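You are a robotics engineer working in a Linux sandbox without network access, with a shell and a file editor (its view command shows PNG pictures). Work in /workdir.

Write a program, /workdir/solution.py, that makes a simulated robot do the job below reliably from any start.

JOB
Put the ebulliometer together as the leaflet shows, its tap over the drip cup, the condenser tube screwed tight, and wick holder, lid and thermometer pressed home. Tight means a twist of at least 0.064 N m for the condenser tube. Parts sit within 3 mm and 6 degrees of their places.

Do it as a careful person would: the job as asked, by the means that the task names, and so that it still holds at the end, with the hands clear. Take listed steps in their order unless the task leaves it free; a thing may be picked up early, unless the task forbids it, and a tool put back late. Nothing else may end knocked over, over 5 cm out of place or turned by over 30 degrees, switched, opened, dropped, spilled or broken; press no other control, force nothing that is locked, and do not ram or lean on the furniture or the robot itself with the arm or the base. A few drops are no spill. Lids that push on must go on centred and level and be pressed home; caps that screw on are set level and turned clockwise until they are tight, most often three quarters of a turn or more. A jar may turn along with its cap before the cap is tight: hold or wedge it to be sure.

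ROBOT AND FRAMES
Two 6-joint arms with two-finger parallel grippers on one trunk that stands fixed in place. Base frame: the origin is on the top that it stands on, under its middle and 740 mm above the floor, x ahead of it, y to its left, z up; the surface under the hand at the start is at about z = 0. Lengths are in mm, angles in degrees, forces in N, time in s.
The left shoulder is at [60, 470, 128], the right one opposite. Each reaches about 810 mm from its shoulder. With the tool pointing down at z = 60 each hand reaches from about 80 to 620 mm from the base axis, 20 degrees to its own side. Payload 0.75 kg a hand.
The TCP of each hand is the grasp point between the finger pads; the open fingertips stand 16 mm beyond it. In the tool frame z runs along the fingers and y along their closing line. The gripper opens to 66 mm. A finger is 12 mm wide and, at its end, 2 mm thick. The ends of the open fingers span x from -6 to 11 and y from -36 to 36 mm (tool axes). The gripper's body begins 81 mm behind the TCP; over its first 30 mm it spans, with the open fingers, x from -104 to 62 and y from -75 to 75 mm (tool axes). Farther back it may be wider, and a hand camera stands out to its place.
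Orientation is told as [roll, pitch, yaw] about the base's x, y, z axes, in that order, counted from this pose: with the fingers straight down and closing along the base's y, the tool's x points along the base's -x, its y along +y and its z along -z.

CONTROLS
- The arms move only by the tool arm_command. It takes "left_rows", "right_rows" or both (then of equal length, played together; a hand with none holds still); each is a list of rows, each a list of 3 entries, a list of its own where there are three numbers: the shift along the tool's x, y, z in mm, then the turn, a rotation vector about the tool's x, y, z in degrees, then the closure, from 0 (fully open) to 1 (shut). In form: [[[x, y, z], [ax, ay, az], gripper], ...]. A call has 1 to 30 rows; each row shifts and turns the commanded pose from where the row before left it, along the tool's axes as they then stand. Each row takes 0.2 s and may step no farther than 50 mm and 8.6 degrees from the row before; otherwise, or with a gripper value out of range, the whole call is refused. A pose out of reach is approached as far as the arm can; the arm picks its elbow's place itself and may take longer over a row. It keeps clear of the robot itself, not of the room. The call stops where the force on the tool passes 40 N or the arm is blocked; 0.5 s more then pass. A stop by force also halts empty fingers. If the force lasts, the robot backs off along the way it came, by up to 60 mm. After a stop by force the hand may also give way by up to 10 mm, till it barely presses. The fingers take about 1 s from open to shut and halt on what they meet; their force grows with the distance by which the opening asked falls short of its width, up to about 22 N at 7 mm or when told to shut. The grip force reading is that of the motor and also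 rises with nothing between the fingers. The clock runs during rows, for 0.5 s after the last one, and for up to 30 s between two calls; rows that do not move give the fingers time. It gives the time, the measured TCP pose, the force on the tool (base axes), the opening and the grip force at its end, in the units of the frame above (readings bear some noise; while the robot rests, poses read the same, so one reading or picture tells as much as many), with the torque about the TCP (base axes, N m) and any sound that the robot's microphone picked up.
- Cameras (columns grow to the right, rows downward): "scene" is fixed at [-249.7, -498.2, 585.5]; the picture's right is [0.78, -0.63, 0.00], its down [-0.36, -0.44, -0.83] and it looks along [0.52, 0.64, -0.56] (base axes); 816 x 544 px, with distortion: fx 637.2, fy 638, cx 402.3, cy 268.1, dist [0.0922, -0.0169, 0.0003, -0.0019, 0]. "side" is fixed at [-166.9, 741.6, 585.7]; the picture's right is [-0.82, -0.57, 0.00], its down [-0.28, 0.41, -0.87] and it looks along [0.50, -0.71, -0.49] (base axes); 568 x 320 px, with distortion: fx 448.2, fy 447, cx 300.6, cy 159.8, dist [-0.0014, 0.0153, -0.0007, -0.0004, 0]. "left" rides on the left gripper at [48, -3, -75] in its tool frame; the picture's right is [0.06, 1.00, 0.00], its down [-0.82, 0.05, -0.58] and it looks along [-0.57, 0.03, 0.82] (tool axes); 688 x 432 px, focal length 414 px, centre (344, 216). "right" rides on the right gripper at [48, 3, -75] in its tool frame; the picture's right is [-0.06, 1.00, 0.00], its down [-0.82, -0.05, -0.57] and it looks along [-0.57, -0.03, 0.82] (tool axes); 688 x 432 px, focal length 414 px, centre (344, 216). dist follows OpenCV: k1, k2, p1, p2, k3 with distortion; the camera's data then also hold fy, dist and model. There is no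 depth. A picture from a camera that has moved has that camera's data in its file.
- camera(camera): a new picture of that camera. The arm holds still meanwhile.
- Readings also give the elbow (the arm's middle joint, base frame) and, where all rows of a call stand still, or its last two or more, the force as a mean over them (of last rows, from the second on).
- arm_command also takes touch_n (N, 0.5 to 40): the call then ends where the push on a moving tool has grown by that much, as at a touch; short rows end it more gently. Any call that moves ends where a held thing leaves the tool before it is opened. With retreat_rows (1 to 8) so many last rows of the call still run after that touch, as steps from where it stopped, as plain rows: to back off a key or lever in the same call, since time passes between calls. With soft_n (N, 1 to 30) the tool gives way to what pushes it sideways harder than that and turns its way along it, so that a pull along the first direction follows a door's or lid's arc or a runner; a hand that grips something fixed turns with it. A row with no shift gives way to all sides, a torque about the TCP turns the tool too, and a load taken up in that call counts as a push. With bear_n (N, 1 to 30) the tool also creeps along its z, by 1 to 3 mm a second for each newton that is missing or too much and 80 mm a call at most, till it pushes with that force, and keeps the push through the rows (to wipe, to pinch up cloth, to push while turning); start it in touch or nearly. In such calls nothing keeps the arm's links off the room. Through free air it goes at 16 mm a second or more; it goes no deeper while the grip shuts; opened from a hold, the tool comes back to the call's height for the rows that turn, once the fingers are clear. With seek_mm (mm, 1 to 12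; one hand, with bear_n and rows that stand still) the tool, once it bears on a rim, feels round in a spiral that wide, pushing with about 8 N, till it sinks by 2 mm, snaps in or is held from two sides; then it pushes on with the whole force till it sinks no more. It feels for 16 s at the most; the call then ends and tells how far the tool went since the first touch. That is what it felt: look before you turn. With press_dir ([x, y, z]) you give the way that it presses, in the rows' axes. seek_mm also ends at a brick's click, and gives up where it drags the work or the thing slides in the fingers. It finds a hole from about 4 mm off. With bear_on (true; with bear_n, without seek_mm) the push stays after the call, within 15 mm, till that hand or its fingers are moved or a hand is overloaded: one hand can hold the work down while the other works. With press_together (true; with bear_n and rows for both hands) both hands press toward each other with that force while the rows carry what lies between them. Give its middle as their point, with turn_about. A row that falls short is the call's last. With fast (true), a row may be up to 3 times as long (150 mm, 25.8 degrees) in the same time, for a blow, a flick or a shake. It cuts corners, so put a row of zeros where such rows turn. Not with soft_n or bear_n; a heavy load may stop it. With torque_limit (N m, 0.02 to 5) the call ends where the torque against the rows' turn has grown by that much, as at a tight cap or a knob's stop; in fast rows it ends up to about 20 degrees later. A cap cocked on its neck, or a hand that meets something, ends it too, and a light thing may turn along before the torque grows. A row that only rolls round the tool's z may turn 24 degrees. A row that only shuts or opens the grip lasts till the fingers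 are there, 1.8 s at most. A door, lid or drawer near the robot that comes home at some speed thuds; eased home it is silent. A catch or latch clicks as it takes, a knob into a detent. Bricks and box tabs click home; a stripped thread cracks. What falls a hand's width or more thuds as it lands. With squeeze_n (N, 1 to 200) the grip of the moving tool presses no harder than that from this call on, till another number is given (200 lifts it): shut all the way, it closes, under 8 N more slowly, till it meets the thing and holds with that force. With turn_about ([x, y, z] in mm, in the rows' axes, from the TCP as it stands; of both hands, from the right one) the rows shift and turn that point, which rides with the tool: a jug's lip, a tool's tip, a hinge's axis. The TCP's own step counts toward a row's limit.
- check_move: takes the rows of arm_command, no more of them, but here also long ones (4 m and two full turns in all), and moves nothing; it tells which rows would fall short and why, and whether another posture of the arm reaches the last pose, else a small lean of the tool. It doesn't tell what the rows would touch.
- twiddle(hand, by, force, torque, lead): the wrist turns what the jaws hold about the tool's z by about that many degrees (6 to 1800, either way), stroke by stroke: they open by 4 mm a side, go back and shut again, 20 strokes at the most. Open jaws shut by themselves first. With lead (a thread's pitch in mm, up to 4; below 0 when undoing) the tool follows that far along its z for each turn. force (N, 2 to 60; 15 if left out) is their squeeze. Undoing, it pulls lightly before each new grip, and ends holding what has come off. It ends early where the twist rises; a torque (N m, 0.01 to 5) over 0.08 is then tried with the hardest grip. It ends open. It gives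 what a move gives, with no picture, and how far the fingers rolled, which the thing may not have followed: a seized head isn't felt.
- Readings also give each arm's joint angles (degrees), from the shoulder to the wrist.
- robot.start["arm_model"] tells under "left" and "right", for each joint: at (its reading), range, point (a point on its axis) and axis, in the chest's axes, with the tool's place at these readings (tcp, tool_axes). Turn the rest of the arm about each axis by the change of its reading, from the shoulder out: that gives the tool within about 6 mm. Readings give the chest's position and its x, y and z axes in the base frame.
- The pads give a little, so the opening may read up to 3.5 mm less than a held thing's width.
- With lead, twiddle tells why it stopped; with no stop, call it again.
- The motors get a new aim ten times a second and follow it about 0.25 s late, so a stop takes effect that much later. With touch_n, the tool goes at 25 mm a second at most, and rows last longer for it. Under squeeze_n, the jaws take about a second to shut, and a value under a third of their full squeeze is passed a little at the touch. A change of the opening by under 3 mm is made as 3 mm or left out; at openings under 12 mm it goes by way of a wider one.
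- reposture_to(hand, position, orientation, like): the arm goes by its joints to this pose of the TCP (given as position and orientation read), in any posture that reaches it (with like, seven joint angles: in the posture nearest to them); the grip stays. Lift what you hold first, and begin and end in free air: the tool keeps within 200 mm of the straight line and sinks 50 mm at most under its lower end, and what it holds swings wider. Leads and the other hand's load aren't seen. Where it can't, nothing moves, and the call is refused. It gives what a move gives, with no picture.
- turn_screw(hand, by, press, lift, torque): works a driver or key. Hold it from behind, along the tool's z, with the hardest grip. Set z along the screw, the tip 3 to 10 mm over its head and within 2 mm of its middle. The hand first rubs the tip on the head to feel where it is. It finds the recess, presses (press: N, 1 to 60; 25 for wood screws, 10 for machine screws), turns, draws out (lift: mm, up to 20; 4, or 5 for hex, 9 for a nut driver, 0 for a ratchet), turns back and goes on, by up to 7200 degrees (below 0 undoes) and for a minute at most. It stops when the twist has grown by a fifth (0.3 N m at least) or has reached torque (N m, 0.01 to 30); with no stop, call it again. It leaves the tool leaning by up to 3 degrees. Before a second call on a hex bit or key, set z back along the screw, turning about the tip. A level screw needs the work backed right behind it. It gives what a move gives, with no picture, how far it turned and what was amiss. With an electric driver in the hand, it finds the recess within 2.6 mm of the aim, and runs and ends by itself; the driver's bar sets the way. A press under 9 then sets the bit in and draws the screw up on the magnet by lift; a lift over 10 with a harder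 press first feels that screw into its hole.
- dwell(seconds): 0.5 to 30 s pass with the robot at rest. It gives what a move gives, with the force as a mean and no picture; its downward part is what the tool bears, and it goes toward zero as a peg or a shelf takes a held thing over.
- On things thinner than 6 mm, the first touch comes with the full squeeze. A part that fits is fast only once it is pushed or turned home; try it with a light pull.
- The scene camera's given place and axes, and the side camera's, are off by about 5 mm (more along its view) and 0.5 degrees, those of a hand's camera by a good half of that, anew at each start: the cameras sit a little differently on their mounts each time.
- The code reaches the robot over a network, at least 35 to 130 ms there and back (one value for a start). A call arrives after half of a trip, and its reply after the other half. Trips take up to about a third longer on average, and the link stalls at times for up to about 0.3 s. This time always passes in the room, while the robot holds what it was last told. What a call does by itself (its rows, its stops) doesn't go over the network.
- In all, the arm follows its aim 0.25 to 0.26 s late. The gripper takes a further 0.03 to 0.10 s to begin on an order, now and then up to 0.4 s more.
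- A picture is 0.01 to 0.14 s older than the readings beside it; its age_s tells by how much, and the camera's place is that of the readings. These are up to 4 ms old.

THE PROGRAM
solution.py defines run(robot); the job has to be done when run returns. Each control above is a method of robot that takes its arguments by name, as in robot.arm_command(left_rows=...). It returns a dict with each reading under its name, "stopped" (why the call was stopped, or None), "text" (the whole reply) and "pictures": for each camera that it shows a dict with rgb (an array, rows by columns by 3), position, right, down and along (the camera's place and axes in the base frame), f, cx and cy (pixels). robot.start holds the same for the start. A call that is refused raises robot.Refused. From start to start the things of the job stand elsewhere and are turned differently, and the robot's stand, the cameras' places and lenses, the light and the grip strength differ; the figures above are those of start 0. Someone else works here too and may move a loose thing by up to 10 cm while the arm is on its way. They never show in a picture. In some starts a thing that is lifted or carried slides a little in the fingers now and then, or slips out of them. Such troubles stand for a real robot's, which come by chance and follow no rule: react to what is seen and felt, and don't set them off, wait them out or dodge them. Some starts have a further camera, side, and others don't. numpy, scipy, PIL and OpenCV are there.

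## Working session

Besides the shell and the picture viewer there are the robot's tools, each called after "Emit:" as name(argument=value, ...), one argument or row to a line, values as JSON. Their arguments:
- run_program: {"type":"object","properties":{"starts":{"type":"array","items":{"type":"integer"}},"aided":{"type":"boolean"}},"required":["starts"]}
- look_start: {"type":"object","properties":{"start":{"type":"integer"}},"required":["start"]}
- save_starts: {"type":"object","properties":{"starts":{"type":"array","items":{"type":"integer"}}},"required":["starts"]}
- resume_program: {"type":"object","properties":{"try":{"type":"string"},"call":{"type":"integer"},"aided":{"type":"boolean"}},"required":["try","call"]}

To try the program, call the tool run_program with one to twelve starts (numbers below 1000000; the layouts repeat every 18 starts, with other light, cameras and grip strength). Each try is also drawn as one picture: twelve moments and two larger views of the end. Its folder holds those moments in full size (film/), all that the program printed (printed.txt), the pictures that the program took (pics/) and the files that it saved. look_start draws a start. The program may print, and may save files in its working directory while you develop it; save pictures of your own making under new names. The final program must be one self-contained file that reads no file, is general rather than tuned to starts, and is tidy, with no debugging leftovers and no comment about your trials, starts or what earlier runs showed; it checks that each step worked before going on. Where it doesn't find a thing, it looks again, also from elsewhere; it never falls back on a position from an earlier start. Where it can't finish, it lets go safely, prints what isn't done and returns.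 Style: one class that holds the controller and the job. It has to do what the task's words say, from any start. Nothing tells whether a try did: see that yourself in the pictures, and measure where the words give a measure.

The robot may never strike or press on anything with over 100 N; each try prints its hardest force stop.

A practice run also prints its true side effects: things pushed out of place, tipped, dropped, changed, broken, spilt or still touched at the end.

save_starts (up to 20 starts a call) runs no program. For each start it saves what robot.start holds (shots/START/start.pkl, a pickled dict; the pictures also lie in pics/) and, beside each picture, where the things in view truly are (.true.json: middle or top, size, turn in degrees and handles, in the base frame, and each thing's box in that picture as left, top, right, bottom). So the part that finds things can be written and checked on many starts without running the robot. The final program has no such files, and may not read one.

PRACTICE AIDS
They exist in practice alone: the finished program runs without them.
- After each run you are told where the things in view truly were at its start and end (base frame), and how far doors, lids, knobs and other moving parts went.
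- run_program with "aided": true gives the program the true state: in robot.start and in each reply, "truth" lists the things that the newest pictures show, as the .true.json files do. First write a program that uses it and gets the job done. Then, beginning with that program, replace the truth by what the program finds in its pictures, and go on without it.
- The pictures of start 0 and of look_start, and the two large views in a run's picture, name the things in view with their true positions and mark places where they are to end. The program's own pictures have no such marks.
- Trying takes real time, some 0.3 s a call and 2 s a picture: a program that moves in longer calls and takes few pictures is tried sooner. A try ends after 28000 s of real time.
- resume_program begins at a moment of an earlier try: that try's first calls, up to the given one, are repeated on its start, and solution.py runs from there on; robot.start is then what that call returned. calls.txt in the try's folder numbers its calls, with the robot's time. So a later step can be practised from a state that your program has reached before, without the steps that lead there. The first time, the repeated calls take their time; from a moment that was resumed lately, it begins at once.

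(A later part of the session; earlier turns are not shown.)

```bash
cd /workdir && cat src/e_motion.py src/z_run.py
```

```text
    # ------------------------------------------------------------ moving

    def joints_for(self, hand, tool):
        return true_joints(hand, tool, self.error[hand])

    def load_balls(self, hand):
        """Balls round what a hand holds, in its tool frame."""
        return np.vstack([np.zeros((0, 4))] + [moved_balls(self.poses[name], SHAPES[name].balls)
                                               for name, holder in self.holder.items() if holder == hand])

    def clearance(self, hand, joints):
        """The least room round an arm and its load, for each row of joints."""
        frames = self.frames(hand, joints)
        balls = np.concatenate([arm_balls(frames, self.gap(hand)), moved_balls(frames[2], self.load_balls(hand))], -2)
        return self.room(hand, balls).min(-1)

    def room(self, hand, balls, ignore=(), other_joints=None):
        """How far each ball of an arm keeps from the table, the things and the rest of the robot."""
        centres, other = balls[..., :3], OTHER[hand]
        behind_trunk = np.hypot((centres[..., 0] + 0.33 * centres[..., 2]).clip(0), centres[..., 1])
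        room = np.min([centres[..., 2], WALL_AHEAD - centres[..., 0], centres[..., 1] - WALL_RIGHT, behind_trunk], 0)
        for name in self.poses:
            if name not in ignore and self.holder.get(name) != hand:
                local, form = placed(inv(self.where(name)), centres), SHAPES[name]
                near = norm(local - form.centre, axis=-1) < form.radius + 110 + 60 * (name in self.lost)
                distance = distance_to_shape(form, local[near])
                if name in self.lost:  # it may be anywhere near its last place
                    distance = np.maximum(distance - 60, np.minimum(distance, balls[near][:, 3] + 10))
                room[near] = np.minimum(room[near], distance)
        robot = np.vstack([FIXED_BALLS, arm_balls(self.frames(other, other_joints), self.gap(other)) + [0, 0, 0, 15]])
        squares = (centres * centres).sum(-1)[..., None] - 2 * centres @ robot[:, :3].T + (robot[:, :3] ** 2).sum(1)
        room = np.minimum(room, (np.sqrt(squares.clip(0)) - robot[:, 3]).min(-1))
        return room - balls[..., 3]

    def send(self, hand, rows, **options):
        self.reading = self.robot.arm_command(**{hand + "_rows": rows}, **options)
        self.snapped |= "snap" in str(self.reading.get("heard"))
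        return self.reading["stopped"]

    def play(self, hand, path, rest=0, **options):
        """Sends the steps between the rows of joints, then some rows of rest. Tells why it stopped."""
        tools = link_frames(hand, np.vstack([path] + [path[-1]] * rest))[2]
        rows = [[step[:3].tolist(), np.degrees(step[3:]).tolist(), self.closure[hand]]
                for step in untwist(inv(tools[:-1]) @ tools[1:])]
        before = self.joints(hand)
        for index in range(0, len(rows), 30):
            if self.send(hand, rows[index:index + 30], **options):
                break
        self.lead[hand] = self.lead[hand] + path[-1] - path[0] - (self.joints(hand) - before)
        return self.reading["stopped"]

    def move(self, hand, change, pace=40.0, rest=1, **options):
        """Changes the joints through free air, along a straight line between them."""
        before = self.joints(hand)
        tools = link_frames(hand, before + np.linspace(0, 1, 21)[:, None] * change)[2]
        steps = untwist(inv(tools[:-1]) @ tools[1:])
        count = int(20 * (norm(steps.reshape(-1, 2, 3), axis=2) / (pace, radians(8))).max()) + 1
        if count < 3:
            shares = np.linspace(0, 1, count + 1)
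        else:  # with a gentle start and end
            shares = np.r_[0, np.linspace(0.4, count - 0.4, count + 1) / count, 1]
        stopped = self.play(hand, before + shares[:, None] * change, rest, **options)
        self.reset_lead(hand, before)
        return stopped

    def reset_lead(self, hand, before):
        """After a move through free air, each joint that has moved trails by its play."""
        moved = self.joints(hand) - before
        self.lead[hand] = np.where(abs(moved) > radians(0.15), np.sign(moved) * JOINT_PLAY,
                                   self.lead[hand].clip(-JOINT_PLAY, JOINT_PLAY))

    def check_short(self, hand, tool):
        """Moves that are made without a planned route must not swing the hand round."""
        if tool is None or norm(untwist(inv(self.tool(hand)) @ tool)[3:]) > radians(22):
            raise RuntimeError(f"the {hand} hand is not placed for the next move")

    def step_to(self, hand, goal, **options):
        """One move toward the joints of the goal, with the play of each joint taken up."""
        change = goal - self.joints(hand)
        self.check_short(hand, self.frames(hand, goal)[2] if np.isfinite(goal).all() else None)
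        taken_up = (np.sign(change) * JOINT_PLAY - self.lead[hand]) * (abs(change) / radians(0.1)).clip(0, 1) ** 2
        return self.move(hand, change + taken_up, **options)

    def settle(self, hand, tool, point, across, up, tries):
        """Steps toward a pose of the tool till this point of it is close enough, across and in height."""
        for _ in range(tries):
            miss = (placed(self.tool(hand), point[None]) - placed(tool, point[None]))[0]
            turn = norm(untwist(inv(tool) @ self.tool(hand))[3:])
            if norm(miss[:2]) < across and abs(miss[2]) < up and turn < radians(0.6):
                return
            goal = self.joints_for(hand, tool)
            if np.isnan(goal).any() or self.step_to(hand, goal, pace=15):
                return

    def glide(self, hand, tool, pace=15.0):
        """Moves the tool along a straight line."""
        self.check_short(hand, tool)
        start = self.tool(hand)
        change = untwist(inv(start) @ tool)
        count = int(max(norm(change[:3]) / pace, norm(change[3:]) / radians(5))) + 1
        path = self.joints_for(hand, start @ twist(np.linspace(0, 1, count + 1)[:, None] * change))
        if np.isnan(path).any():
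            raise RuntimeError("the way leads out of reach")
        heading = np.sign(path[1] - path[0]) * JOINT_PLAY
        path[1:] += (heading - self.lead[hand]) * (abs(path[-1] - path[0]) / radians(0.3)).clip(0, 1)
        stopped = self.play(hand, path, rest=1)
        self.reset_lead(hand, path[0])
        return stopped

    def route(self, hand, goal, detours=0):
        """Joint waypoints that lead to the goal with room to spare, or None. So many random
        postures near each end are tried as well."""
        nodes = [self.joints(hand), goal]
        shares = np.linspace(0, 1, 17)[:, None]
        if self.clearance(hand, nodes[0] + shares * (goal - nodes[0])).min() > 40:
            return [goal]
        for end in nodes[:2]:
            tool = self.frames(hand, end)[2]
            inward = unit((SHOULDER[hand] - tool[:3, 3]) * [1, 1, 0])
            options = [self.joints_for(hand, pose(up * Z + back * inward) @ tool)
                       for up, back in ((50, 0), (20, 70), (110, 40), (170, 130))]
            if detours:
                near = end + self.rng.normal(size=(6 * detours, 6)) * self.rng.uniform(0.05, 0.4, (6 * detours, 1))
                options += list(near[(joint_margin(near) > 0) & (self.clearance(hand, near) > 20)][:detours])
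            nodes += [option for option in options if joint_margin(option) > 0] + [np.r_[end[0], PARKED[1:5], end[5]]]
        nodes = np.array(nodes)
        first, second = np.triu_indices(len(nodes), 1)
        paths = nodes[first, None] + shares * (nodes[second] - nodes[first])[:, None]
        room = self.clearance(hand, paths)
        lengths = norm(np.diff(self.frames(hand, paths)[2][..., :3, 3], axis=1), axis=2).sum(1)
        costs = np.full((len(nodes),) * 2, np.inf)
        costs[first, second] = costs[second, first] = np.where(
            room.min(1) > min(8, room[0, 0] - 2, room[0, -1] - 2),
            120 + lengths * (1 + (((45 - room).clip(0) / 12) ** 4).mean(1)), np.inf)
        previous = shortest_path(costs, indices=1, return_predecessors=True)[1]
        waypoints, index = [], previous[0]
        while index >= 0:
            waypoints.append(nodes[index])
            index = previous[index]
        return waypoints or None

    def travel(self, hand, goal):
        if np.isnan(goal).any():
            raise RuntimeError(f"the place is out of the {hand} arm's reach")
        waypoints = self.route(hand, goal) or self.route(hand, goal, 12)
        if waypoints is None:
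            raise RuntimeError(f"the {hand} arm finds no free way")
        for waypoint in waypoints:
            stopped = self.move(hand, waypoint - self.joints(hand), pace=30 if hand in self.holder.values() else 45,
                                rest=int(waypoint is waypoints[-1]))
            if stopped:
                raise RuntimeError(f"the {hand} arm was stopped: {stopped}")

    def set_gap(self, hand, gap, **options):
        self.closure[hand] = float(np.clip(1 - gap / OPEN, 0, 1))
        self.play(hand, self.joints(hand)[None], rest=2, **options)

    def park(self, hand):
        if abs(self.joints(hand) - PARKED).max() > 0.1:
            self.travel(hand, PARKED)

    # ------------------------------------------------------------ looking

    def shoot(self, hand):
        return self.add_view(self.robot.camera(camera=hand)["pictures"][hand], hand)

    def look(self, hand):
        """Fits all things to a new picture; one that is plainly gone from the table counts as lost."""
        fits = self.observe_all(self.shoot(hand))
        loose = fits.keys() - {"leaflet", self.subject, *RACKED, *self.built[1:]}
        self.lost |= {name for name in loose if fits[name] and fits[name].count >= 40 and fits[name].support < 0.1}
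        return fits

    def lookouts(self, hand, point, dips, distances):
        """The joints at which a hand has room to face a point with its camera."""
        heading, dip, distance = (grid.ravel() for grid in np.meshgrid(HEADINGS, radians(dips), distances))
        tools = pointing(heading, radians(55) - dip)
        cameras = tools @ MOUNT[hand]
        tools[:, :3, 3] = point - cameras[:, :3, 3] - distance[:, None] * cameras[:, :3, 2]
        joints = self.joints_for(hand, tools)
        joints = joints[joint_margin(joints) > radians(4)]
        return joints[self.clearance(hand, joints) > 28]

    def views_round(self, point, distances):
        """Pictures of the table round a point, from directions as unlike as the free hands allow."""
        views, eyes = [], []
        for hand in sorted(SIDE.keys() - self.holder.values(), key=lambda side: norm(SHOULDER[side] - point)):
            options = self.lookouts(hand, point, (40, 55, 70), distances)
            if len(options) and OTHER[hand] not in self.holder.values():
                self.park(OTHER[hand])
                options = self.lookouts(hand, point, (40, 55, 70), distances)
            for _ in range(min(len(options), 2 if views else 3)):
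                places = self.frames(hand, options)[3][:, :3, 3]
                novelty = np.min([norm(places - eye, axis=1) for eye in eyes or [point]], 0)
                index = np.argmax(novelty + 0.5 * places[:, 2])
                if self.route(hand, options[index]):
                    self.travel(hand, options[index])
                    views.append(self.shoot(hand))
                eyes.append(places[index])
        return views

    def relocate(self, name):
        """Finds again a thing that has been moved or dropped. Till it is sure, it looks round the last
        place, closely at the best guess, over the whole table and closely once more."""
        views = []
        for distances in ((330, 400), (210, 250), None, (210, 250)):
            if distances and name in self.poses:
                views += self.views_round(placed(self.poses[name], SHAPES[name].centre[None])[0] * [1, 1, 0], distances)
            elif not distances:
                views += self.sweep(1)
            evidence = self.refind(name, views)
            self.note("refind", name, evidence)
            if evidence > SURE:
                break
        if not evidence:
            raise RuntimeError(f"the {name} is nowhere to be seen")
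        self.lost.discard(name)

    def refind(self, name, views):
        """Looks for a thing in these pictures; what stands on it goes with it."""
        before, last = self.belief(), self.poses.get(name)
        riders = set(RACKED) - self.origin.keys() if name == "rack" else self.stack(name)[1:]
        offsets = {} if last is None else {rider: inv(last) @ self.poses.pop(rider)
                                           for rider in sorted(self.poses.keys() & riders)}
        evidence = self.find(name, views, [] if name in self.built else TOPPLED.get(name, []))
        if not evidence:
            self.restore(before)
            return 0
        for rider, offset in offsets.items():
            if name == "rack" and self.poses[name][:, 0] @ last[:, 0] < 0:  # it looks the same both ways
                offset = spin(2, np.pi) @ offset
            self.assume(rider, self.poses[name] @ offset, spread(0.7, 0.3, 0.5), name)
        return evidence

    def sweep(self, scatter):
        """Pictures of the whole table from the free hands, taken from above all that stands on it."""
        views = []
        for hand, side in SIDE.items():
            self.park(OTHER[hand])
            if hand in self.holder.values():
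                continue
            stands = SWEEP + scatter * self.rng.uniform((-10, -40, -30, 0), (10, 10, 30, 25), SWEEP.shape)
            for heading, reach, twirl, lean in stands:
                tool = (pose(SHOULDER[hand] * [1, 1, 0]) @ spin(2, side * radians(heading)) @ shift(reach, 0, 300)
                        @ pointing(side * radians(twirl), radians(lean)))
                goal = self.joints_for(hand, tool)
                if joint_margin(goal) > 0 and self.clearance(hand, goal[None])[0] > 30:
                    self.travel(hand, goal)
                    views.append(self.shoot(hand))
        return views

    def recognise(self, views):
        """Finds all things afresh in these pictures, and calibrates both arms on them."""
        self.poses, self.cov = {}, START_DOUBT.copy()
        for name in SEARCH_ORDER:
            self.find(name, views, [])
        self.cov = START_DOUBT.copy()
        for name, frame in self.poses.items():
            if name in RACKED:
                self.assume(name, frame, spread(0.5, 0.4, 0.4, 0), "rack" if "rack" in self.poses else None)
            else:
                self.assume(name, frame, spread(5, 0.05, 0.05, 0 if SHAPES[name].round else 2))
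        for view in views:
            self.observe_all(view)

    def survey(self):
        """Lifts the hands and looks over the table, again from other places while something is missing."""
        for hand in SIDE:
            self.move(hand, (PARKED - self.joints(hand)) * [0, 1, 1, 1, 1, 0], rest=0)
        views = []
        for scatter in (0, 1, 1):
            if len(self.poses) < len(SHAPES):
                views += self.sweep(scatter)
                self.recognise(views)
        self.lost = SHAPES.keys() - self.poses.keys() - {"leaflet"}


def run(robot):
    Assembler(robot).assemble()
```

```bash
cd /workdir && cat src/a_geometry.py src/b_shapes.py
```

```text
"""Assembles an ebulliometer with two arms.

The hand cameras find the parts by their edges. One Kalman filter keeps the poses of the parts
together with the errors of both arms, so that every picture also calibrates the arms. For each
part one hand carries it while the other hand watches it from the side.

Lengths are in mm, angles in radians, forces in N. A pose is a 4 x 4 matrix and a twist is a shift
followed by a rotation vector; most helpers also take whole stacks of them.
"""
from copy import deepcopy
from functools import partial
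from types import SimpleNamespace

import cv2
import numpy as np
from numpy import radians
from numpy.linalg import inv, norm, solve
from scipy.sparse.csgraph import shortest_path
from scipy.spatial.transform import Rotation


# ---------------------------------------------------------------- geometry

Z = np.array([0.0, 0.0, 1.0])


def pose(position=(0, 0, 0), axes=np.eye(3)):
    position, axes = np.asarray(position, float), np.asarray(axes, float)
    result = np.zeros(np.broadcast_shapes(position.shape[:-1], axes.shape[:-2]) + (4, 4))
    result[..., :3, :3], result[..., :3, 3], result[..., 3, 3] = axes, position, 1
    return result


def shift(x=0, y=0, z=0):
    return pose(np.stack(np.broadcast_arrays(x, y, z), -1))


def spin(axis, angle):
    """The pose that is turned about coordinate axis 0, 1 or 2."""
    i, j = (axis + 1) % 3, (axis + 2) % 3
    result = pose(np.zeros(np.shape(angle) + (3,)))
    result[..., i, i] = result[..., j, j] = np.cos(angle)
    result[..., j, i], result[..., i, j] = np.sin(angle), -np.sin(angle)
    return result


def twist(vector):
    vector = np.asarray(vector, float)
    return pose(vector[..., :3], Rotation.from_rotvec(vector[..., 3:]).as_matrix())


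def untwist(frame):
    return np.concatenate([frame[..., :3, 3], Rotation.from_matrix(frame[..., :3, :3]).as_rotvec()], -1)


def adjoint(frame):
    """The matrix that takes small twists from a frame to its parent."""
    axes = frame[:3, :3]
    return np.block([[axes, np.cross(frame[:3, 3], axes.T).T], [np.zeros((3, 3)), axes]])


def turned(frame, vectors):
    return vectors @ frame[..., :3, :3].swapaxes(-1, -2)


def placed(frame, points):
    return turned(frame, points) + frame[..., None, :3, 3]


def is_upright(frame):
    return frame[2, 2] > 0.9


def unit(vectors):
    return vectors / np.maximum(norm(vectors, axis=-1, keepdims=True), 1e-12)


def spread(across, up=None, tilt=0.0, yaw=None):
    """The covariance of a twist from its deviations in mm and degrees."""
    up, yaw = across if up is None else up, tilt if yaw is None else yaw
    return np.diag(np.r_[across, across, up, radians([tilt, tilt, yaw])] ** 2)


# ---------------------------------------------------------------- arms

SIDE = {"left": -1, "right": 1}
OTHER = {"left": "right", "right": "left"}
SHOULDER = {hand: np.array([60.0, -470.0 * side, 128.0]) for hand, side in SIDE.items()}
UPPER_ARM, UPPER_BEND, FOREARM, HAND_LENGTH = 305.85, radians(11.23), 300.0, 199.7
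DOWN = spin(1, np.pi)
OPEN = 66.0
PAD = shift(3, 0, 8)
JOINT_STIFFNESS = 1000 * np.array([95, 310, 300, 55, 125, 50])
JOINT_RANGE = radians([(-100, 130), (-90, 66), (28, 165), (-140, 140), (12, 122), (-168, 168)])
JOINT_PLAY = radians([0.13, 0.5, 0.1, 0, 0, 0])
PARKED = radians([0, -25, 85, 0, 110, 0])
MOUNT = {hand: pose([47.5, 2.8 * side, -75.5], Rotation.from_matrix(
    [[-0.0597 * side, -0.8166, -0.5741], [0.9982, -0.0487 * side, -0.0344 * side], [0, -0.5751, 0.818]]
).as_matrix()) for hand, side in SIDE.items()}


def link_frames(hand, joints):
    """The frames of upper arm, forearm and tool."""
    side = SIDE[hand]
    q1, q2, q3, q4, q5, q6 = np.moveaxis(joints, -1, 0)
    upper = pose(SHOULDER[hand]) @ spin(2, side * q1) @ spin(1, q2 + UPPER_BEND)
    fore = upper @ shift(z=UPPER_ARM) @ spin(1, q3 - UPPER_BEND - np.pi / 2)
    wrist = fore @ shift(FOREARM) @ spin(0, side * q4) @ spin(1, q5) @ spin(0, side * q6)
    return upper, fore, wrist @ spin(1, np.pi / 2) @ shift(z=HAND_LENGTH)


def solve_joints(hand, tool):
    """The joints for a tool pose, elbow up; NaN where it is out of reach."""
    side = SIDE[hand]
    x, y, z = np.moveaxis(tool[..., :3, 3] - HAND_LENGTH * tool[..., :3, 2] - SHOULDER[hand], -1, 0)
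    span = np.sqrt(x * x + y * y + z * z)
    heading, rise = np.arctan2(y, x), np.arcsin(z / span)
    with np.errstate(invalid="ignore"):
        upper = np.arccos((UPPER_ARM ** 2 + span ** 2 - FOREARM ** 2) / (2 * UPPER_ARM * span)) + rise
        fore = np.arccos((FOREARM ** 2 + span ** 2 - UPPER_ARM ** 2) / (2 * FOREARM * span)) - rise
    wrist = spin(1, -fore) @ spin(2, -heading) @ tool @ spin(1, -np.pi / 2)
    return np.stack([side * heading, np.pi / 2 - upper - UPPER_BEND, fore + upper + UPPER_BEND,
                     side * np.arctan2(wrist[..., 1, 0], -wrist[..., 2, 0]),
                     np.arccos(wrist[..., 0, 0].clip(-1, 1)),
                     side * np.arctan2(wrist[..., 0, 1], wrist[..., 0, 2])], -1)


def joint_margin(joints):
    """How far the joints keep from their limits, a straight elbow and a straight wrist."""
    return np.nan_to_num(np.minimum(joints - JOINT_RANGE[:, 0], JOINT_RANGE[:, 1] - joints), nan=-9).min(-1)


def pointing(heading, lean):
    """The tool pointing down, leaning toward the heading with its camera behind."""
    return spin(2, heading) @ spin(1, -lean) @ DOWN


def grips(tips, leans, headings):
    """Tool poses that hold an upright axis between the pads, with the fingertips at this height."""
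    return (shift(z=tips + 7.8 * abs(np.cos(leans)) + 5.2 * abs(np.sin(leans))) @ pointing(headings, leans) @ inv(PAD))


def true_frames(hand, joints, error):
    """Upper arm, forearm, tool and camera where they truly are. The error of an arm is a twist of
    its base, six joint offsets, a twist that drifts with the posture and a twist of the camera."""
    base = pose(SHOULDER[hand]) @ twist(error[..., :6]) @ pose(-SHOULDER[hand])
    upper, fore, tool = link_frames(hand, joints + error[..., 6:12])
    tool = base @ tool @ twist(error[..., 12:18])
    return base @ upper, base @ fore, tool, tool @ MOUNT[hand] @ twist(error[..., 18:])


def true_joints(hand, tool, error):
    """The joint readings at which the tool truly has this pose."""
    base = pose(SHOULDER[hand]) @ twist(error[:6]) @ pose(-SHOULDER[hand])
    return solve_joints(hand, inv(base) @ tool @ inv(twist(error[12:18]))) - error[6:12]


def error_slopes(hand, joints, error):
    """How tool and camera twist, each in its own frame, with each entry of the arm's error."""
    frames = true_frames(hand, joints, error + np.vstack([np.zeros(24), 1e-5 * np.eye(24)]))
    return [untwist(inv(frame[0]) @ frame[1:]).T / 1e-5 for frame in frames[2:]]


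# Balls (x, y, z, radius) that cover the links; those of a finger count y from its inner face.
FINGER_BALLS = np.array([(x, radius, z, radius) for z, radius, row in [
    (13, 3, (-1, 3, 7)), (7, 4, (-2, 7)), (0, 5.5, (-3, 7)), (-10, 7.5, (-4, 7)), (-24, 11, (-6, 7)),
    (-42, 15, (-8, 6)), (-64, 19, (-5, 5))] for x in row])
HAND_BALLS = np.array([(x, y, -99, 20) for x in (-8, 8) for y in (-57, -30, 0, 30, 57)] + [
    (0, 0, -130, 35), (0, 0, -165, 35), (0, 0, -200, 38), (-45, 0, -115, 28), (-78, 0, -113, 30),
    (48, 0, -86, 17), (32, 0, -108, 18)], float)
FOREARM_BALLS = np.array([(-15, 0, 0, 52)] + [(x, 0, 0, 38) for x in range(50, 300, 50)], float)
UPPER_BALLS = np.array([(-20, 0, z, 50) for z in (130, 190, 250)], float)
FIXED_BALLS = np.array([(60, 470, 20, 95), (60, -470, 20, 95), (0, 0, 5, 52), (0, 0, 30, 52), (0, 0, 70, 42)]
                       + [(-0.33 * z, 0, 105 + z, 30) for z in range(0, 600, 30)], float)


def moved_balls(frame, balls):
    centres = placed(frame, balls[:, :3])
    return np.concatenate([centres, np.broadcast_to(balls[:, 3:], centres.shape[:-1] + (1,))], -1)


def arm_balls(frames, gap):
    finger = FINGER_BALLS + [0, gap / 2, 0, 0]
    hand = np.vstack([finger, finger * [1, -1, 1, 1], HAND_BALLS])
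    return np.concatenate([moved_balls(frame, balls)
                           for frame, balls in zip(frames, (UPPER_BALLS, FOREARM_BALLS, hand))], -2)


# ---------------------------------------------------------------- shapes
# An edge is a row of samples (point, direction, radius). With a radius, the point lies on the axis
# of a cylinder and the sample stands for one side of its outline.

def ring(radius, z, at=(0, 0), gap=0.0):
    count = int(12 + 1.3 * radius)
    angle = gap - np.pi / 2 + (np.arange(count) + 0.5) / count * 2 * (np.pi - gap)
    cos, sin, zero = np.cos(angle), np.sin(angle), np.zeros(count)
    return np.c_[at[0] + radius * cos, at[1] + radius * sin, z + zero, -sin, cos, zero, zero]


def line(start, end, radius=0.0, step=4.0):
    start, end = np.array(start, float), np.array(end, float)
    count = int(norm(end - start) / step) + 2
    points = start + (np.arange(count)[:, None] + 0.5) / count * (end - start)
    return np.c_[points, np.tile([*unit(end - start), radius], (count, 1))]


def rod(start, end, radius):
    return np.vstack([line(start, end, radius), line(start, end, -radius)])


def wall(radius, bottom, top, at=(0, 0), flare=0.0):
    samples = rod([*at, bottom], [*at, top], radius)
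    samples[:, 6] *= 1 + flare * (samples[:, 2] - bottom) / (top - bottom) / radius
    return samples


def outline(corners, radius=0.0, step=6.0):
    return np.vstack([line(a, b, radius, step) for a, b in zip(corners, [*corners[1:], corners[0]])])


def rectangle(half_x, low_y, high_y, z):
    return [(-half_x, low_y, z), (half_x, low_y, z), (half_x, high_y, z), (-half_x, high_y, z)]


def pipe(outer, bottom, top, inner=-1.0, at=(0, 0), gap=0.0):
    """An upright solid of revolution; gap is the half angle of a slot that faces -y."""
    return (*at, inner, outer, bottom, top, gap)


def block(low, high, *cuts):
    """A box as planes (normal, offset), less what further planes cut off."""
    return np.vstack([np.c_[np.eye(3), high], -np.c_[np.eye(3), low], *cuts])


def shape(edges, pipes=(), blocks=(), round_=True):
    samples = np.vstack(edges)
    ends = [samples[:, :3]] + [[(x, y, z0), (x, y, z1)] for x, y, _, _, z0, z1, _ in pipes]
    points = np.vstack(ends)
    centre = (points.min(0) + points.max(0)) / 2
    balls = [(x, y, z, 1.1 * outer) for x, y, _, outer, bottom, top, _ in pipes
             for z in np.linspace(bottom, top, 2 * int((top - bottom) / max(outer, 8)) + 3)[1::2]]
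    balls += [(*(planes[:3, 3] - planes[3:6, 3]) / 2, norm(planes[:3, 3] + planes[3:6, 3]) / 2) for planes in blocks]
    return SimpleNamespace(samples=samples, pipes=pipes, blocks=blocks, balls=np.array(balls), round=round_,
                           centre=centre, radius=norm(points - centre, axis=1).max() + 5, height=points[:, 2].max())


def finger_shape(gap):
    edges = [((8.15, 0, 15.8), (-1.6, 0, 15.8)), ((-1.6, 0, 15.8), (-22.7, 5.8, -42)),
             ((8.15, 1.9, 15.8), (14.6, 15.8, -16))]
    return shape([line(*((np.array(edge) + [0, gap / 2, 0]) * [1, side, 1]), step=2)
                  for edge in edges for side in (1, -1)])


# The origin of a part is the bottom of its axis; slot, tap and the foot's small ring lie toward -y.
SLOT = radians(17.7)
SMALL_RING, BRASS_PORT, STEEL_PORT = (0, -62), (-13, 0), (19, 0)
SHAPES = {
    "foot": shape(
        [outline(rectangle(58.7, -88.7, 48.7, 9), 6.3), ring(23.55, 26.3), ring(20.5, 23.7), ring(24.75, 15),
         ring(20.6, 23, SMALL_RING), ring(16.3, 20.8, SMALL_RING), ring(20.35, 14.9, SMALL_RING),
         outline(rectangle(6, -33.8, -24.8, 25.6), step=4)],
        [pipe(24.6, 14, 21, 20.8), pipe(23.5, 21, 23.4, 20.8), pipe(23.5, 23.4, 26, 22.1),
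         pipe(20.2, 14, 20.2, 17, SMALL_RING), pipe(20.6, 20.2, 23, 19.3, SMALL_RING)],
        [block((-63, -93, 0), (63, 53, 13)), block((-6, -33.8, 13), (6, -24.8, 25.6))], False),
    "rack": shape(
        [outline(rectangle(95, -25, 25, 34)), outline(rectangle(95.3, -25.3, 25.3, 4.5))]
        + [line((x, y, 4), (x, y, 34)) for x in (-95, 95) for y in (-25, 25)],
        blocks=[block((-95, -25, 0), (95, 25, 34))], round_=False),
    "leaflet": shape(
        [outline([(-210, -95.5, 0), (210, -95.5, 0), (210, 57.5, 263), (-210, 57.5, 263)], step=12)],
        blocks=[block((-210, -95, 0), (210, 96, 265), (0, -0.866, 0.5, 82))], round_=False),
    "lamp": shape(
        [ring(19, 17.1), ring(16, 21.9), ring(9.45, 21.8), ring(9.55, 33.8), ring(6.55, 33.9), ring(5.4, 31.9),
         ring(18.95, 1), wall(18.95, 2, 17), wall(9.35, 22, 34)],
        [pipe(17.7, 0, 1), pipe(18.7, 1, 17), pipe(16, 17, 21.7), pipe(9.3, 21.7, 32, 5.6), pipe(9.3, 32, 33.8, 6.5)]),
    "cup": shape(
        [ring(16.5, 38), ring(14.4, 38), ring(14.65, 0.1), wall(14.7, 0, 38, flare=1.8)],
        [pipe(14.6, 0, 10), pipe(15.3, 10, 24), pipe(16.2, 24, 38, 14.4)]),
    "wick": shape(
        [ring(9.4, 20.4), ring(8.5, 22), ring(9.3, 11), ring(2.05, 29), ring(3, 22), ring(4.9, 1.9), ring(3.8, 0.4),
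         wall(9.25, 11.4, 20), wall(3, 22, 28), wall(4.9, 2, 11)],
        [pipe(3.8, 0.4, 1.9), pipe(4.9, 1.9, 11), pipe(9.3, 11, 20.4), pipe(8.5, 20.4, 22), pipe(3, 22, 27.9)]),
    "chimney": shape(
        [ring(radius, z, gap=SLOT) for radius in (28.7, 26) for z in (0, 74.5)] + [wall(28.7, 0, 74.5)]
        + [line(foot, foot + 74.5 * Z) for radius in (28.7, 26) for side in (1, -1)
           for foot in [radius * np.array([side * np.sin(SLOT), -np.cos(SLOT), 0])]],
        [pipe(28.55, 0, 74.5, 26, gap=SLOT)], round_=False),
    "boiler": shape(
        [ring(29.4, 69.7), ring(27.45, 72.8), ring(29.4, 17.6), ring(21.7, -0.3),
         wall(29.3, 18, 69.3), wall(24.8, 5, 15),
         ring(9.5, 86.7, BRASS_PORT), ring(6.6, 86.9, BRASS_PORT), ring(9.4, 72.7, BRASS_PORT),
         ring(8.25, 92.7, STEEL_PORT), ring(5.6, 92.9, STEEL_PORT), ring(8.05, 72.7, STEEL_PORT),
         wall(9.35, 73, 87, BRASS_PORT), wall(8.05, 73, 93, STEEL_PORT),
         rod((0, -30, 11.1), (0, -54, 11.1), 4.85), rod((-10, -58.2, 28), (10, -58.2, 28), 2.5)],
        [pipe(21, 0, 4), pipe(25, 4, 17), pipe(29.1, 17, 69.5), pipe(27.5, 69.5, 72.7),
         pipe(9.35, 72.7, 86.7, 6.6, BRASS_PORT), pipe(8.05, 72.7, 92.7, 5.6, STEEL_PORT)],
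        [block((-3, -62, 8), (3, -25, 14)), block((-12, -60, 26), (12, -56.5, 30))], False),
    "tube": shape(
        [ring(11, 26.5), ring(11.35, 12.8), ring(5, 102.3), ring(3.4, 104.5), ring(5, 26.6), ring(4.9, 2.5),
         ring(3.6, 0.7), wall(12.1, 14, 25), wall(4.9, 27, 102), wall(4.9, 3, 12)],
        [pipe(3.6, 0.7, 2.5), pipe(4.9, 2.5, 12.8), pipe(11.3, 12.8, 25.5), pipe(11, 25.5, 26.5),
         pipe(4.9, 26.5, 102.3)]),
    "jacket": shape(
        [ring(18, 62.2), ring(14.7, 62.2), ring(17.95, 0), ring(6.5, 0), wall(17.85, 0, 62)],
        [pipe(17.85, 0, 3, 5.5), pipe(17.85, 3, 62.2, 14.7)]),
    "lid": shape(
        [ring(21.5, 12.9), ring(5.65, 13), ring(21.3, 0), ring(18.4, 0), wall(21.4, 0, 12.9)],
        [pipe(21.3, 0, 8, 18.4), pipe(21.3, 8, 12.9, 5.7)]),
    "thermometer": shape(
        [ring(7.55, 32.9), ring(6.3, 34.5), ring(7.5, 18.4), ring(3.4, 176.6), ring(2.2, 0.8), wall(7.45, 18.4, 32.9),
         wall(3.7, 35, 176), wall(3.35, 3, 18)],
        [pipe(3.4, 3, 18.4), pipe(7.4, 18.4, 32.9), pipe(3.7, 32.9, 176.6)]),
}


def step(base, seat, entry, arrival, tips, width, squeeze=200, press=0, rest=0.0):
    """How a part goes on its base. It is brought to the arrival first, its fit begins at the height of
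    entry, and it is let go at that of rest, all from its seat. The fingertips take it at the height
    of tips, where it has this width. A part that snaps in is pressed with this force at least."""
    return SimpleNamespace(base=base, seat=shift(*seat), entry=entry, arrival=shift(*arrival), tips=tips, width=width,
                           squeeze=squeeze, press=press, rest=rest)


STEPS = {
    "lamp": step("foot", (0, 0, 14.7), 11.4, (0, 0, 40), 24.5, 18.6),
    "cup": step("foot", (*SMALL_RING, 14.7), 8.3, (0, 0, 45), 18, 32, squeeze=12),
    "wick": step("lamp", (0, 0, 23), 11.1, (0, 0, 40), 12.5, 18.3, press=24),
    "chimney": step("foot", (0, 0, 15), 11.4, (0, 0, 85), 48, 57.3),
    "boiler": step("chimney", (0, 0, 57.1), 17, (0, 0, 50), 46, 58.4),
    "tube": step("boiler", (*BRASS_PORT, 74.6), 12.6, (0, 0, 40), 65, 9.6, rest=4.6),
    "jacket": step("tube", (0, 0, 26.3), 76.1, (0, 0, 108), 36, 35.8),
    "lid": step("jacket", (0, 0, 54.3), 14, (0, 0, 58), 2.5, 43, press=16),
    "thermometer": step("boiler", (*STEEL_PORT, 74.6), 18.4, (30, 0, 35), 112, 7, press=12),
}


def resting(name, tilt, roll=0):
    """The pose of a part that rests on the table, tilted and rolled by so many degrees."""
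    frame = spin(1, radians(tilt)) @ spin(2, radians(roll))
    return shift(z=-placed(frame, SHAPES[name].samples[:, :3])[:, 2].min()) @ frame


# How each part may come to rest when it falls over; the first pose is one flat on its side.
TOPPLED = {name: [resting(name, tilt, roll) for tilt in tilts for roll in rolls] for name, tilts, rolls in [
    ("lamp", (90, 122), [0]), ("cup", (87.5, 180), [0]), ("wick", (90, 63), [0]), ("chimney", [90], (-90, 90)),
    ("boiler", (90, 128), (0, -60, -120, -180)), ("tube", (95, 60, 70, 80, 110), [0]), ("jacket", (90, 180), [0]),
    ("lid", (90, 180), [0]), ("thermometer", (91.5, 70, 77, 84, 98, 105), [0])]}
for racked, rests in [("wick", TOPPLED["wick"] + [np.eye(4)]), ("thermometer", TOPPLED["thermometer"][:1])]:
    TOPPLED[racked] += [shift(z=SHAPES["rack"].height) @ rest for rest in rests]


def edge_points(samples, eye):
    """Where the edge samples lie for an eye at this place."""
    points, directions, radius = samples[:, :3], samples[:, 3:6], samples[:, 6:]
    toward = eye - points
    toward -= (toward * directions).sum(-1, keepdims=True) * directions
    ratio = np.minimum(abs(radius) / np.maximum(norm(toward, axis=-1, keepdims=True), 1e-9), 1)
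    toward = unit(toward)
    return points + radius * np.sqrt(1 - ratio ** 2) * np.cross(directions, toward) + abs(radius) * ratio * toward


def hidden_by_shape(form, points, eye, skin=0.25):
    """Which points the solids of a shape hide from the eye."""
    sight = eye - points + 1e-9
    hidden = np.zeros(len(points), bool)
    for x, y, inner, outer, bottom, top, gap in form.pipes:
        start, way = points[:, :2] - (x, y), sight[:, :2]
        a, b = (way * way).sum(1), (start * way).sum(1)
        root = np.sqrt(np.maximum(b * b - a * ((start * start).sum(1) - (outer - skin) ** 2), 0))
        faces = (np.array([[bottom + skin], [top - skin]]) - points[:, 2]) / sight[:, 2]
        enter = np.maximum((-b - root) / a, faces.min(0)).clip(0)
        leave = np.minimum((-b + root) / a, faces.max(0)).clip(None, 1)
        for along in (enter, leave):
            u, v = (start + along[:, None] * way).T
            hidden |= (leave > enter) & (np.hypot(u, v) > inner + skin) & (np.arctan2(abs(u), -v) >= 1.03 * gap)
    for planes in form.blocks:
        rate = sight @ planes[:, :3].T
        along = (planes[:, 3] - skin - points @ planes[:, :3].T) / rate
        hidden |= np.where(rate > 0, along, 1).min(1) > np.where(rate < 0, along, 0).max(1)
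    return hidden


def hidden_by_balls(balls, points, eye):
    """Which balls (columns) hide which points (rows) from the eye."""
    sight, centres = points - eye, balls[:, :3] - eye
    squares = (sight * sight).sum(1, keepdims=True)
    products = sight @ centres.T
    along = (products / squares).clip(0, 1)
    return (centres * centres).sum(1) - 2 * along * products + along * along * squares < balls[:, 3] ** 2


def distance_to_shape(form, points):
    distance = np.full(points.shape[:-1], np.inf)
    for x, y, _, outer, bottom, top, _ in form.pipes:
        aside = np.hypot(points[..., 0] - x, points[..., 1] - y) - outer
        above = np.maximum(points[..., 2] - top, bottom - points[..., 2])
        distance = np.minimum(distance, np.hypot(aside.clip(0), above.clip(0)) + np.maximum(aside, above).clip(None, 0))
    for planes in form.blocks:
        distance = np.minimum(distance, (points @ planes[:, :3].T - planes[:, 3]).max(-1))
    return distance
```

```bash
cd /workdir && cat src/c_pictures.py; cat tools/r112c.py; cat exp/rim.py
```

```text
# ---------------------------------------------------------------- pictures

DIRECTIONS = 12
MODEL_ERROR = 0.17
OPPONENT = np.array([[1 / 3, 1 / 3, 1 / 3], [1.5, -1.5, 0], [0.5, 0.5, -1]], np.float32)
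FINGER_HULL = np.array([(8.15, 0, 15.8), (-1.6, 0, 15.8), (8.15, 2, 15.8), (-33, 8.5, -70), (15, 17, -17),
                        (19, 45, -45), (-20, 90, -75)])


def make_view(picture, hand, joints, gaps):
    """A picture with its edge pixels and, for each edge direction, the distance to the next one."""
    rgb = picture["rgb"].astype(np.float32)
    smooth = cv2.GaussianBlur(rgb, (0, 0), 0.7)
    shades = np.log(cv2.GaussianBlur(rgb, (0, 0), 1.0) + 24) @ OPPONENT.T
    dx, dy = cv2.Sobel(shades, -1, 1, 0, scale=1 / 8), cv2.Sobel(shades, -1, 0, 1, scale=1 / 8)
    xx, xy, yy = (dx * dx).sum(2), (dx * dy).sum(2), (dy * dy).sum(2)
    normal, strength = np.arctan2(2 * xy, xx - yy) / 2, np.sqrt((xx + yy + np.hypot(xx - yy, 2 * xy)) / 2)
    strength *= 100 / max(0.01, 3 * np.median(strength))
    edges = cv2.Canny((strength * np.cos(normal)).astype(np.int16), (strength * np.sin(normal)).astype(np.int16),
                      100, 160, L2gradient=True) > 0
    rows, columns = np.nonzero(edges)
    normal = normal[edges]
    distance = np.ones((DIRECTIONS,) + edges.shape, np.uint8)
    for index, layer in enumerate(distance):
        alike = np.cos(2 * (normal - index * np.pi / DIRECTIONS)) > np.cos(radians(40))
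        layer[rows[alike], columns[alike]] = 0
        layer[:] = 4 * cv2.distanceTransform(layer, cv2.DIST_L2, 3).clip(0, 63)
    return SimpleNamespace(
        hand=hand, joints=joints, gaps=gaps, colour=smooth @ OPPONENT.T, distance=distance,
        edge_pixels=np.c_[columns, rows], edge_normals=normal,
        free=np.pad(np.ones(np.subtract(edges.shape, 8), bool), 4),
        focal=picture["f"], centre=np.array([picture["cx"], picture["cy"]]) - 0.5)


def project(view, points):
    return points[..., :2] / np.maximum(points[..., 2:], 1e-3) * view.focal + view.centre


def pixel_index(view, pixels):
    height, width = view.free.shape
    return (pixels[..., 1] + 0.5).clip(0, height - 1).astype(int), (pixels[..., 0] + 0.5).clip(0, width - 1).astype(int)


def mask_fingers(view, mount):
    mask = np.zeros(view.free.shape, np.uint8)
    for side in (1, -1):
        corners = (FINGER_HULL + [0, view.gaps[view.hand] / 2, 0]) * [1, side, 1]
        cv2.fillConvexPoly(mask, cv2.convexHull(project(view, placed(inv(mount), corners)).astype(np.int32)), 1)
    view.free &= cv2.dilate(mask, np.ones((15, 15))) == 0


def image_normals(points, directions):
    along = directions[..., :2] * points[..., 2:] - points[..., :2] * directions[..., 2:]
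    return along[..., ::-1] * [-1, 1]


def edge_support(view, frames, points, directions, tolerance, unseen=0.3):
    """For each pose in the camera's frame, the share of the edge points that lie on like edges."""
    points, directions = placed(frames, points), turned(frames, directions)
    normals = image_normals(points, directions)
    layer = np.rint(np.arctan2(normals[..., 1], normals[..., 0]) * DIRECTIONS / np.pi).astype(int) % DIRECTIONS
    index = pixel_index(view, project(view, points))
    support = np.exp(-0.5 * (np.arange(256) / 4 / tolerance) ** 2)[view.distance[(layer, *index)]]
    return np.where(view.free[index], support, unseen).mean(-1)


def turn_support(view, frame, points, directions, tolerance):
    """What the picture's edges say for or against these; edges that fall together count as one."""
    seen = placed(frame, points)
    pixels, normals = project(view, seen), unit(image_normals(seen, turned(frame, directions)))
    apart = pixels[:, None] - pixels
    alike = ((abs((apart * normals[:, None]).sum(2)) < 2 * tolerance) & (abs(normals @ normals.T) > 0.8)
             & (norm(apart, axis=2) < 2.4 * view.focal / seen[:, 2:] + tolerance))
    return ((edge_support(view, frame, points[:, None], directions[:, None], tolerance) - 0.6) / alike.sum(1)).sum()


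def edge_slopes(view, frame, points, directions):
    """Pixels and normals of edge points, and how they move along those with a twist of the thing."""
    seen = placed(frame, points)
    normals = unit(image_normals(seen, turned(frame, directions)))
    scaled = normals * view.focal / seen[:, 2:]
    slopes = np.c_[scaled, -(scaled * seen[:, :2]).sum(1) / seen[:, 2]] @ frame[:3, :3]
    return project(view, seen), normals, np.c_[slopes, np.cross(points, slopes)]


def edge_offsets(view, pixels, normals, tolerance):
    """How far along its normal the picture's edge lies from each pixel, and how surely."""
    reach = np.ceil(3 * tolerance) + 1
    steps = np.arange(-reach, reach + 0.1, 0.5)
    profile = 0
    for aside in (-1.2, 0, 1.2):
        grid = (pixels + aside * normals[:, ::-1] * [1, -1])[:, None] + steps[:, None] * normals[:, None]
        profile = profile + cv2.remap(view.colour, grid.astype(np.float32), None, cv2.INTER_CUBIC,
                                      borderMode=cv2.BORDER_REPLICATE) / 3
    slope = norm(profile[:, 2:] - profile[:, :-2], axis=2)
    before, peak, after = slope[:, :-2], slope[:, 1:-1], slope[:, 2:]
    offsets = steps[2:-2] + (0.25 * (before - after) / np.minimum(before - 2 * peak + after, -1e-6)).clip(-0.5, 0.5)
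    contrast = (peak / (profile[:, 2:-2, 0] + 24)) ** 2
    weights = (peak > before) & (peak >= after)
    weights = weights * contrast / (contrast + 0.03 ** 2) * np.exp(-0.5 * (offsets / tolerance) ** 2)
    total = weights.sum(1)
    return (weights * offsets).sum(1) / (total + 1e-9), total / (total + 0.15) * np.minimum(3 * weights.max(1), 1)


def search_twists(view, frame, points, directions, prior, rng):
    """The few twists of a thing that lay its edges best on the picture's, by annealed sampling."""
    chosen = rng.permutation(len(points))[:120]
    points, directions = points[chosen], directions[chosen]
    root = np.linalg.cholesky(prior + 1e-12 * np.eye(6))
    slopes = edge_slopes(view, frame, points, directions)[2] @ root
    metric = slopes.T @ slopes / len(slopes)
    sizes = np.sqrt(np.linalg.eigvalsh(metric).clip(0))
    if sizes.max() < 0.7:
        return np.zeros((1, 6))
    count = int(np.clip(30 * np.prod(1 + sizes / 2), 120, 2400))
    trials = np.vstack([np.zeros(6), 1.3 * rng.normal(size=(count, 6))])
    for tolerance in [value for value in (6, 4, 2.7, 1.8, 1.3) if value < 2 + sizes.max()]:
        merit = edge_support(view, frame @ twist(trials @ root.T), points, directions, tolerance)
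        best = trials[np.argsort(0.004 * (trials * trials).sum(1) - merit)[:count // 12 + 10]]
        jitter = np.linalg.cholesky(inv(metric / (0.35 * tolerance) ** 2 + 4 * np.eye(6)))
        trials = np.vstack([best, best.repeat(5, 0) + rng.normal(size=(5 * len(best), 6)) @ jitter.T])
    distinct = []
    for trial in best:
        if all((trial - other) @ metric @ (trial - other) > 2 for other in distinct):
            distinct.append(trial)
    return np.array(distinct[:3]) @ root.T


def fit_edges(view, frame, points, directions, prior, start):
    """Refines a twist of a thing. Gives it with its support and the picture's information on it."""
    blur = MODEL_ERROR * view.focal / placed(frame, points)[:, 2].mean()
    for tolerance in (2, 1.5, 1.2, 1, 1):
        pixels, normals, slopes = edge_slopes(view, frame @ twist(start), points, directions)
        offsets, weights = edge_offsets(view, pixels, normals, np.hypot(tolerance, blur))
        slopes[:, :3] = slopes[:, :3] @ twist(start)[:3, :3].T
        weighted = slopes.T * weights / (0.16 + blur ** 2) / (1 + weights.sum() / 40)
        information, pull = weighted @ slopes, weighted @ (offsets + slopes @ start)
        start = prior @ solve(np.eye(6) + information @ prior, pull)
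    return SimpleNamespace(twist=start, information=information, pull=pull, count=len(points),
                           support=edge_support(view, frame @ twist(start), points, directions, np.hypot(1.15, blur)))


def guess_poses(view, camera, form, rest, unhidden, rng, count=12000):
    """Poses on the table at which level edges of a thing, resting so, lie on the picture's edges.
    Each starts from one edge pixel that unhidden does not put down to another thing."""
    above = placed(inv(rest), 1e4 * Z[None])[0]
    shown = form.samples[~hidden_by_shape(form, edge_points(form.samples, above), above)]
    shown = np.c_[placed(rest, shown[:, :3]), turned(rest, shown[:, 3:6]), shown[:, 6]]
    shown = shown[abs(shown[:, 5]) < 0.95]
    points, directions = edge_points(shown, 1e4 * Z), shown[:, 3:6]
    edges = np.flatnonzero(view.free[pixel_index(view, view.edge_pixels)])
    if not len(edges):
        return []
    edges = rng.choice(edges, count)
    samples = rng.choice(np.flatnonzero(abs(directions[:, 2]) < 0.3), count)
    ends = []
    for step in (0, 1):
        angle = view.edge_normals[edges]
        pixels = view.edge_pixels[edges] + step * np.c_[-np.sin(angle), np.cos(angle)]
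        rays = turned(camera, np.c_[(pixels - view.centre) / view.focal, np.ones(count)])
        ends.append(camera[:3, 3] + rays * (points[samples, 2:] - camera[2, 3]) / np.minimum(rays[:, 2:], -0.01))
    dx, dy, _ = (ends[1] - ends[0]).T
    yaw = np.arctan2(dy, dx) - np.arctan2(directions[samples, 1], directions[samples, 0])
    yaw += np.pi * rng.integers(2, size=count)
    poses = pose(ends[0]) @ spin(2, yaw) @ pose(-points[samples])
    on_table = (abs(poses[:, :2, 3] - (330, 0)) < (400, 750)).all(1)
    poses = poses[on_table][unhidden(ends[0][on_table])[:4000]]
    if not len(poses):
        return []
    shown = rng.permutation(shown)[:64]
    for tolerance in (3.5, 2.5, 1.8, 1.3):
        points = edge_points(shown, (inv(poses) @ camera)[:, None, :3, 3]) if shown[:, 6].any() else shown[:, :3]
        support = edge_support(view, inv(camera) @ poses, points, shown[:, 3:6], tolerance)
        best = np.argsort(-support)[:120]
        found, support = poses[best], support[best]
        jitter = tolerance * np.array([0.5, 0.5, 0, 0, 0, 1 / form.radius]) * rng.normal(size=(4 * len(best), 6))
        poses = np.concatenate([found, found.repeat(4, 0) @ twist(jitter)])
    guesses = []
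    for value, guess in zip(support, found):
        if all(norm(guess[:3, 3] - other[:3, 3]) > 15 for _, other in guesses):
            guesses.append((value, guess))
    return [(value, guess @ rest) for value, guess in guesses[:3]]


exec(open('/workdir/tools/core.py').read())
Assembler.note=lambda *a:None
L=loadlog(sys.argv[1])
for seed in range(int(sys.argv[2]),int(sys.argv[3])):
    R=Replay(L,75);A=Assembler(R);A.rng=np.random.default_rng(seed);out=[];O=A.observe_all;F=A.find
    def oa(v):
        f=O(v);out.append('   %s %s '%(v.hand[0],np.degrees(A.error[v.hand][6:12]))+' '.join('%s %.2f/%d'%(n[:4],x.support,x.count) for n,x in f.items() if x));return f
    def find(n,v,t):
        e=F(n,v,t);out.append('   find %s %.2f l%s r%s'%(n,e,np.degrees(A.error['left'][6:12]),np.degrees(A.error['right'][6:12])));return e
    A.observe_all=oa;A.find=find;t=time.time();A.survey()
    chi={h:((A.error[h]/ARM_DOUBT)**2).sum() for h in SIDE}
    print(seed,'%.0fs'%(time.time()-t),*['%s %s chi %.1f'%(h[0],np.degrees(A.error[h][6:12]),chi[h]) for h in SIDE],flush=True)
    if max(chi.values())>22: print('\n'.join(out),flush=True)
def experiment(A,R):
    s=A.survey
    def survey(): s();R.notes.clear();R.notes.append('#0 survey '+' '.join('%s %.0f'%(n[:4],norm((tpose(R.truth[n])-A.poses[n])[:3,3])) for n in A.poses if n in R.truth));A.drawing=2;A.lost and print('lost',A.lost)
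    A.survey=survey
    rng=np.random.default_rng(int(R.start['left_position'][0]*1000+R.start['right_position'][0]*10))
    jumps=set(rng.choice(list(STEPS),3,replace=False));rim={rng.choice(['thermometer','thermometer','wick','lid'])};lie=set()
    jumps|={'thermometer'}-rim
    print('forced: jumps',*jumps,'rim',*rim)
    I,F,H,J=A.inspect,A.feed,A.has_sunk,A.watch
    def inspect(hand,name,enough,least=1):
        r=I(hand,name,enough,least)
        if enough==0.58 and name in jumps:
            jumps.discard(name);sg=rng.choice([-1,1],3)
            A.poses[name]=PAD@twist([2*sg[0],0,4*sg[1],0,radians(4*sg[2]),0])@inv(PAD)@A.poses[name];A.allow_jump(name);A.note('JUMPED',name);return False
        return r
    def feed(name,seat,entry):
        if name in rim and entry==STEPS[name].entry:
            rim.clear();lie.add(name);seat=seat@inv(A.turn)@shift(7)@A.turn;A.note('RIM',name)
        F(name,seat,entry)
    def has_sunk(name,height):
        r=H(name,height)
        if name in lie: lie.clear();A.note('LIE',name,float(r));return True
        return r
    def watch(view,name):
        fit=J(view,name)
        if fit and fit.support>GOOD_SUPPORT and A.cov.diagonal()[SLOTS[name]][:3].sum()>15: A.note('jump',name)
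        return fit
    A.inspect,A.feed,A.has_sunk,A.watch=inspect,feed,has_sunk,watch
    A.assemble()
```

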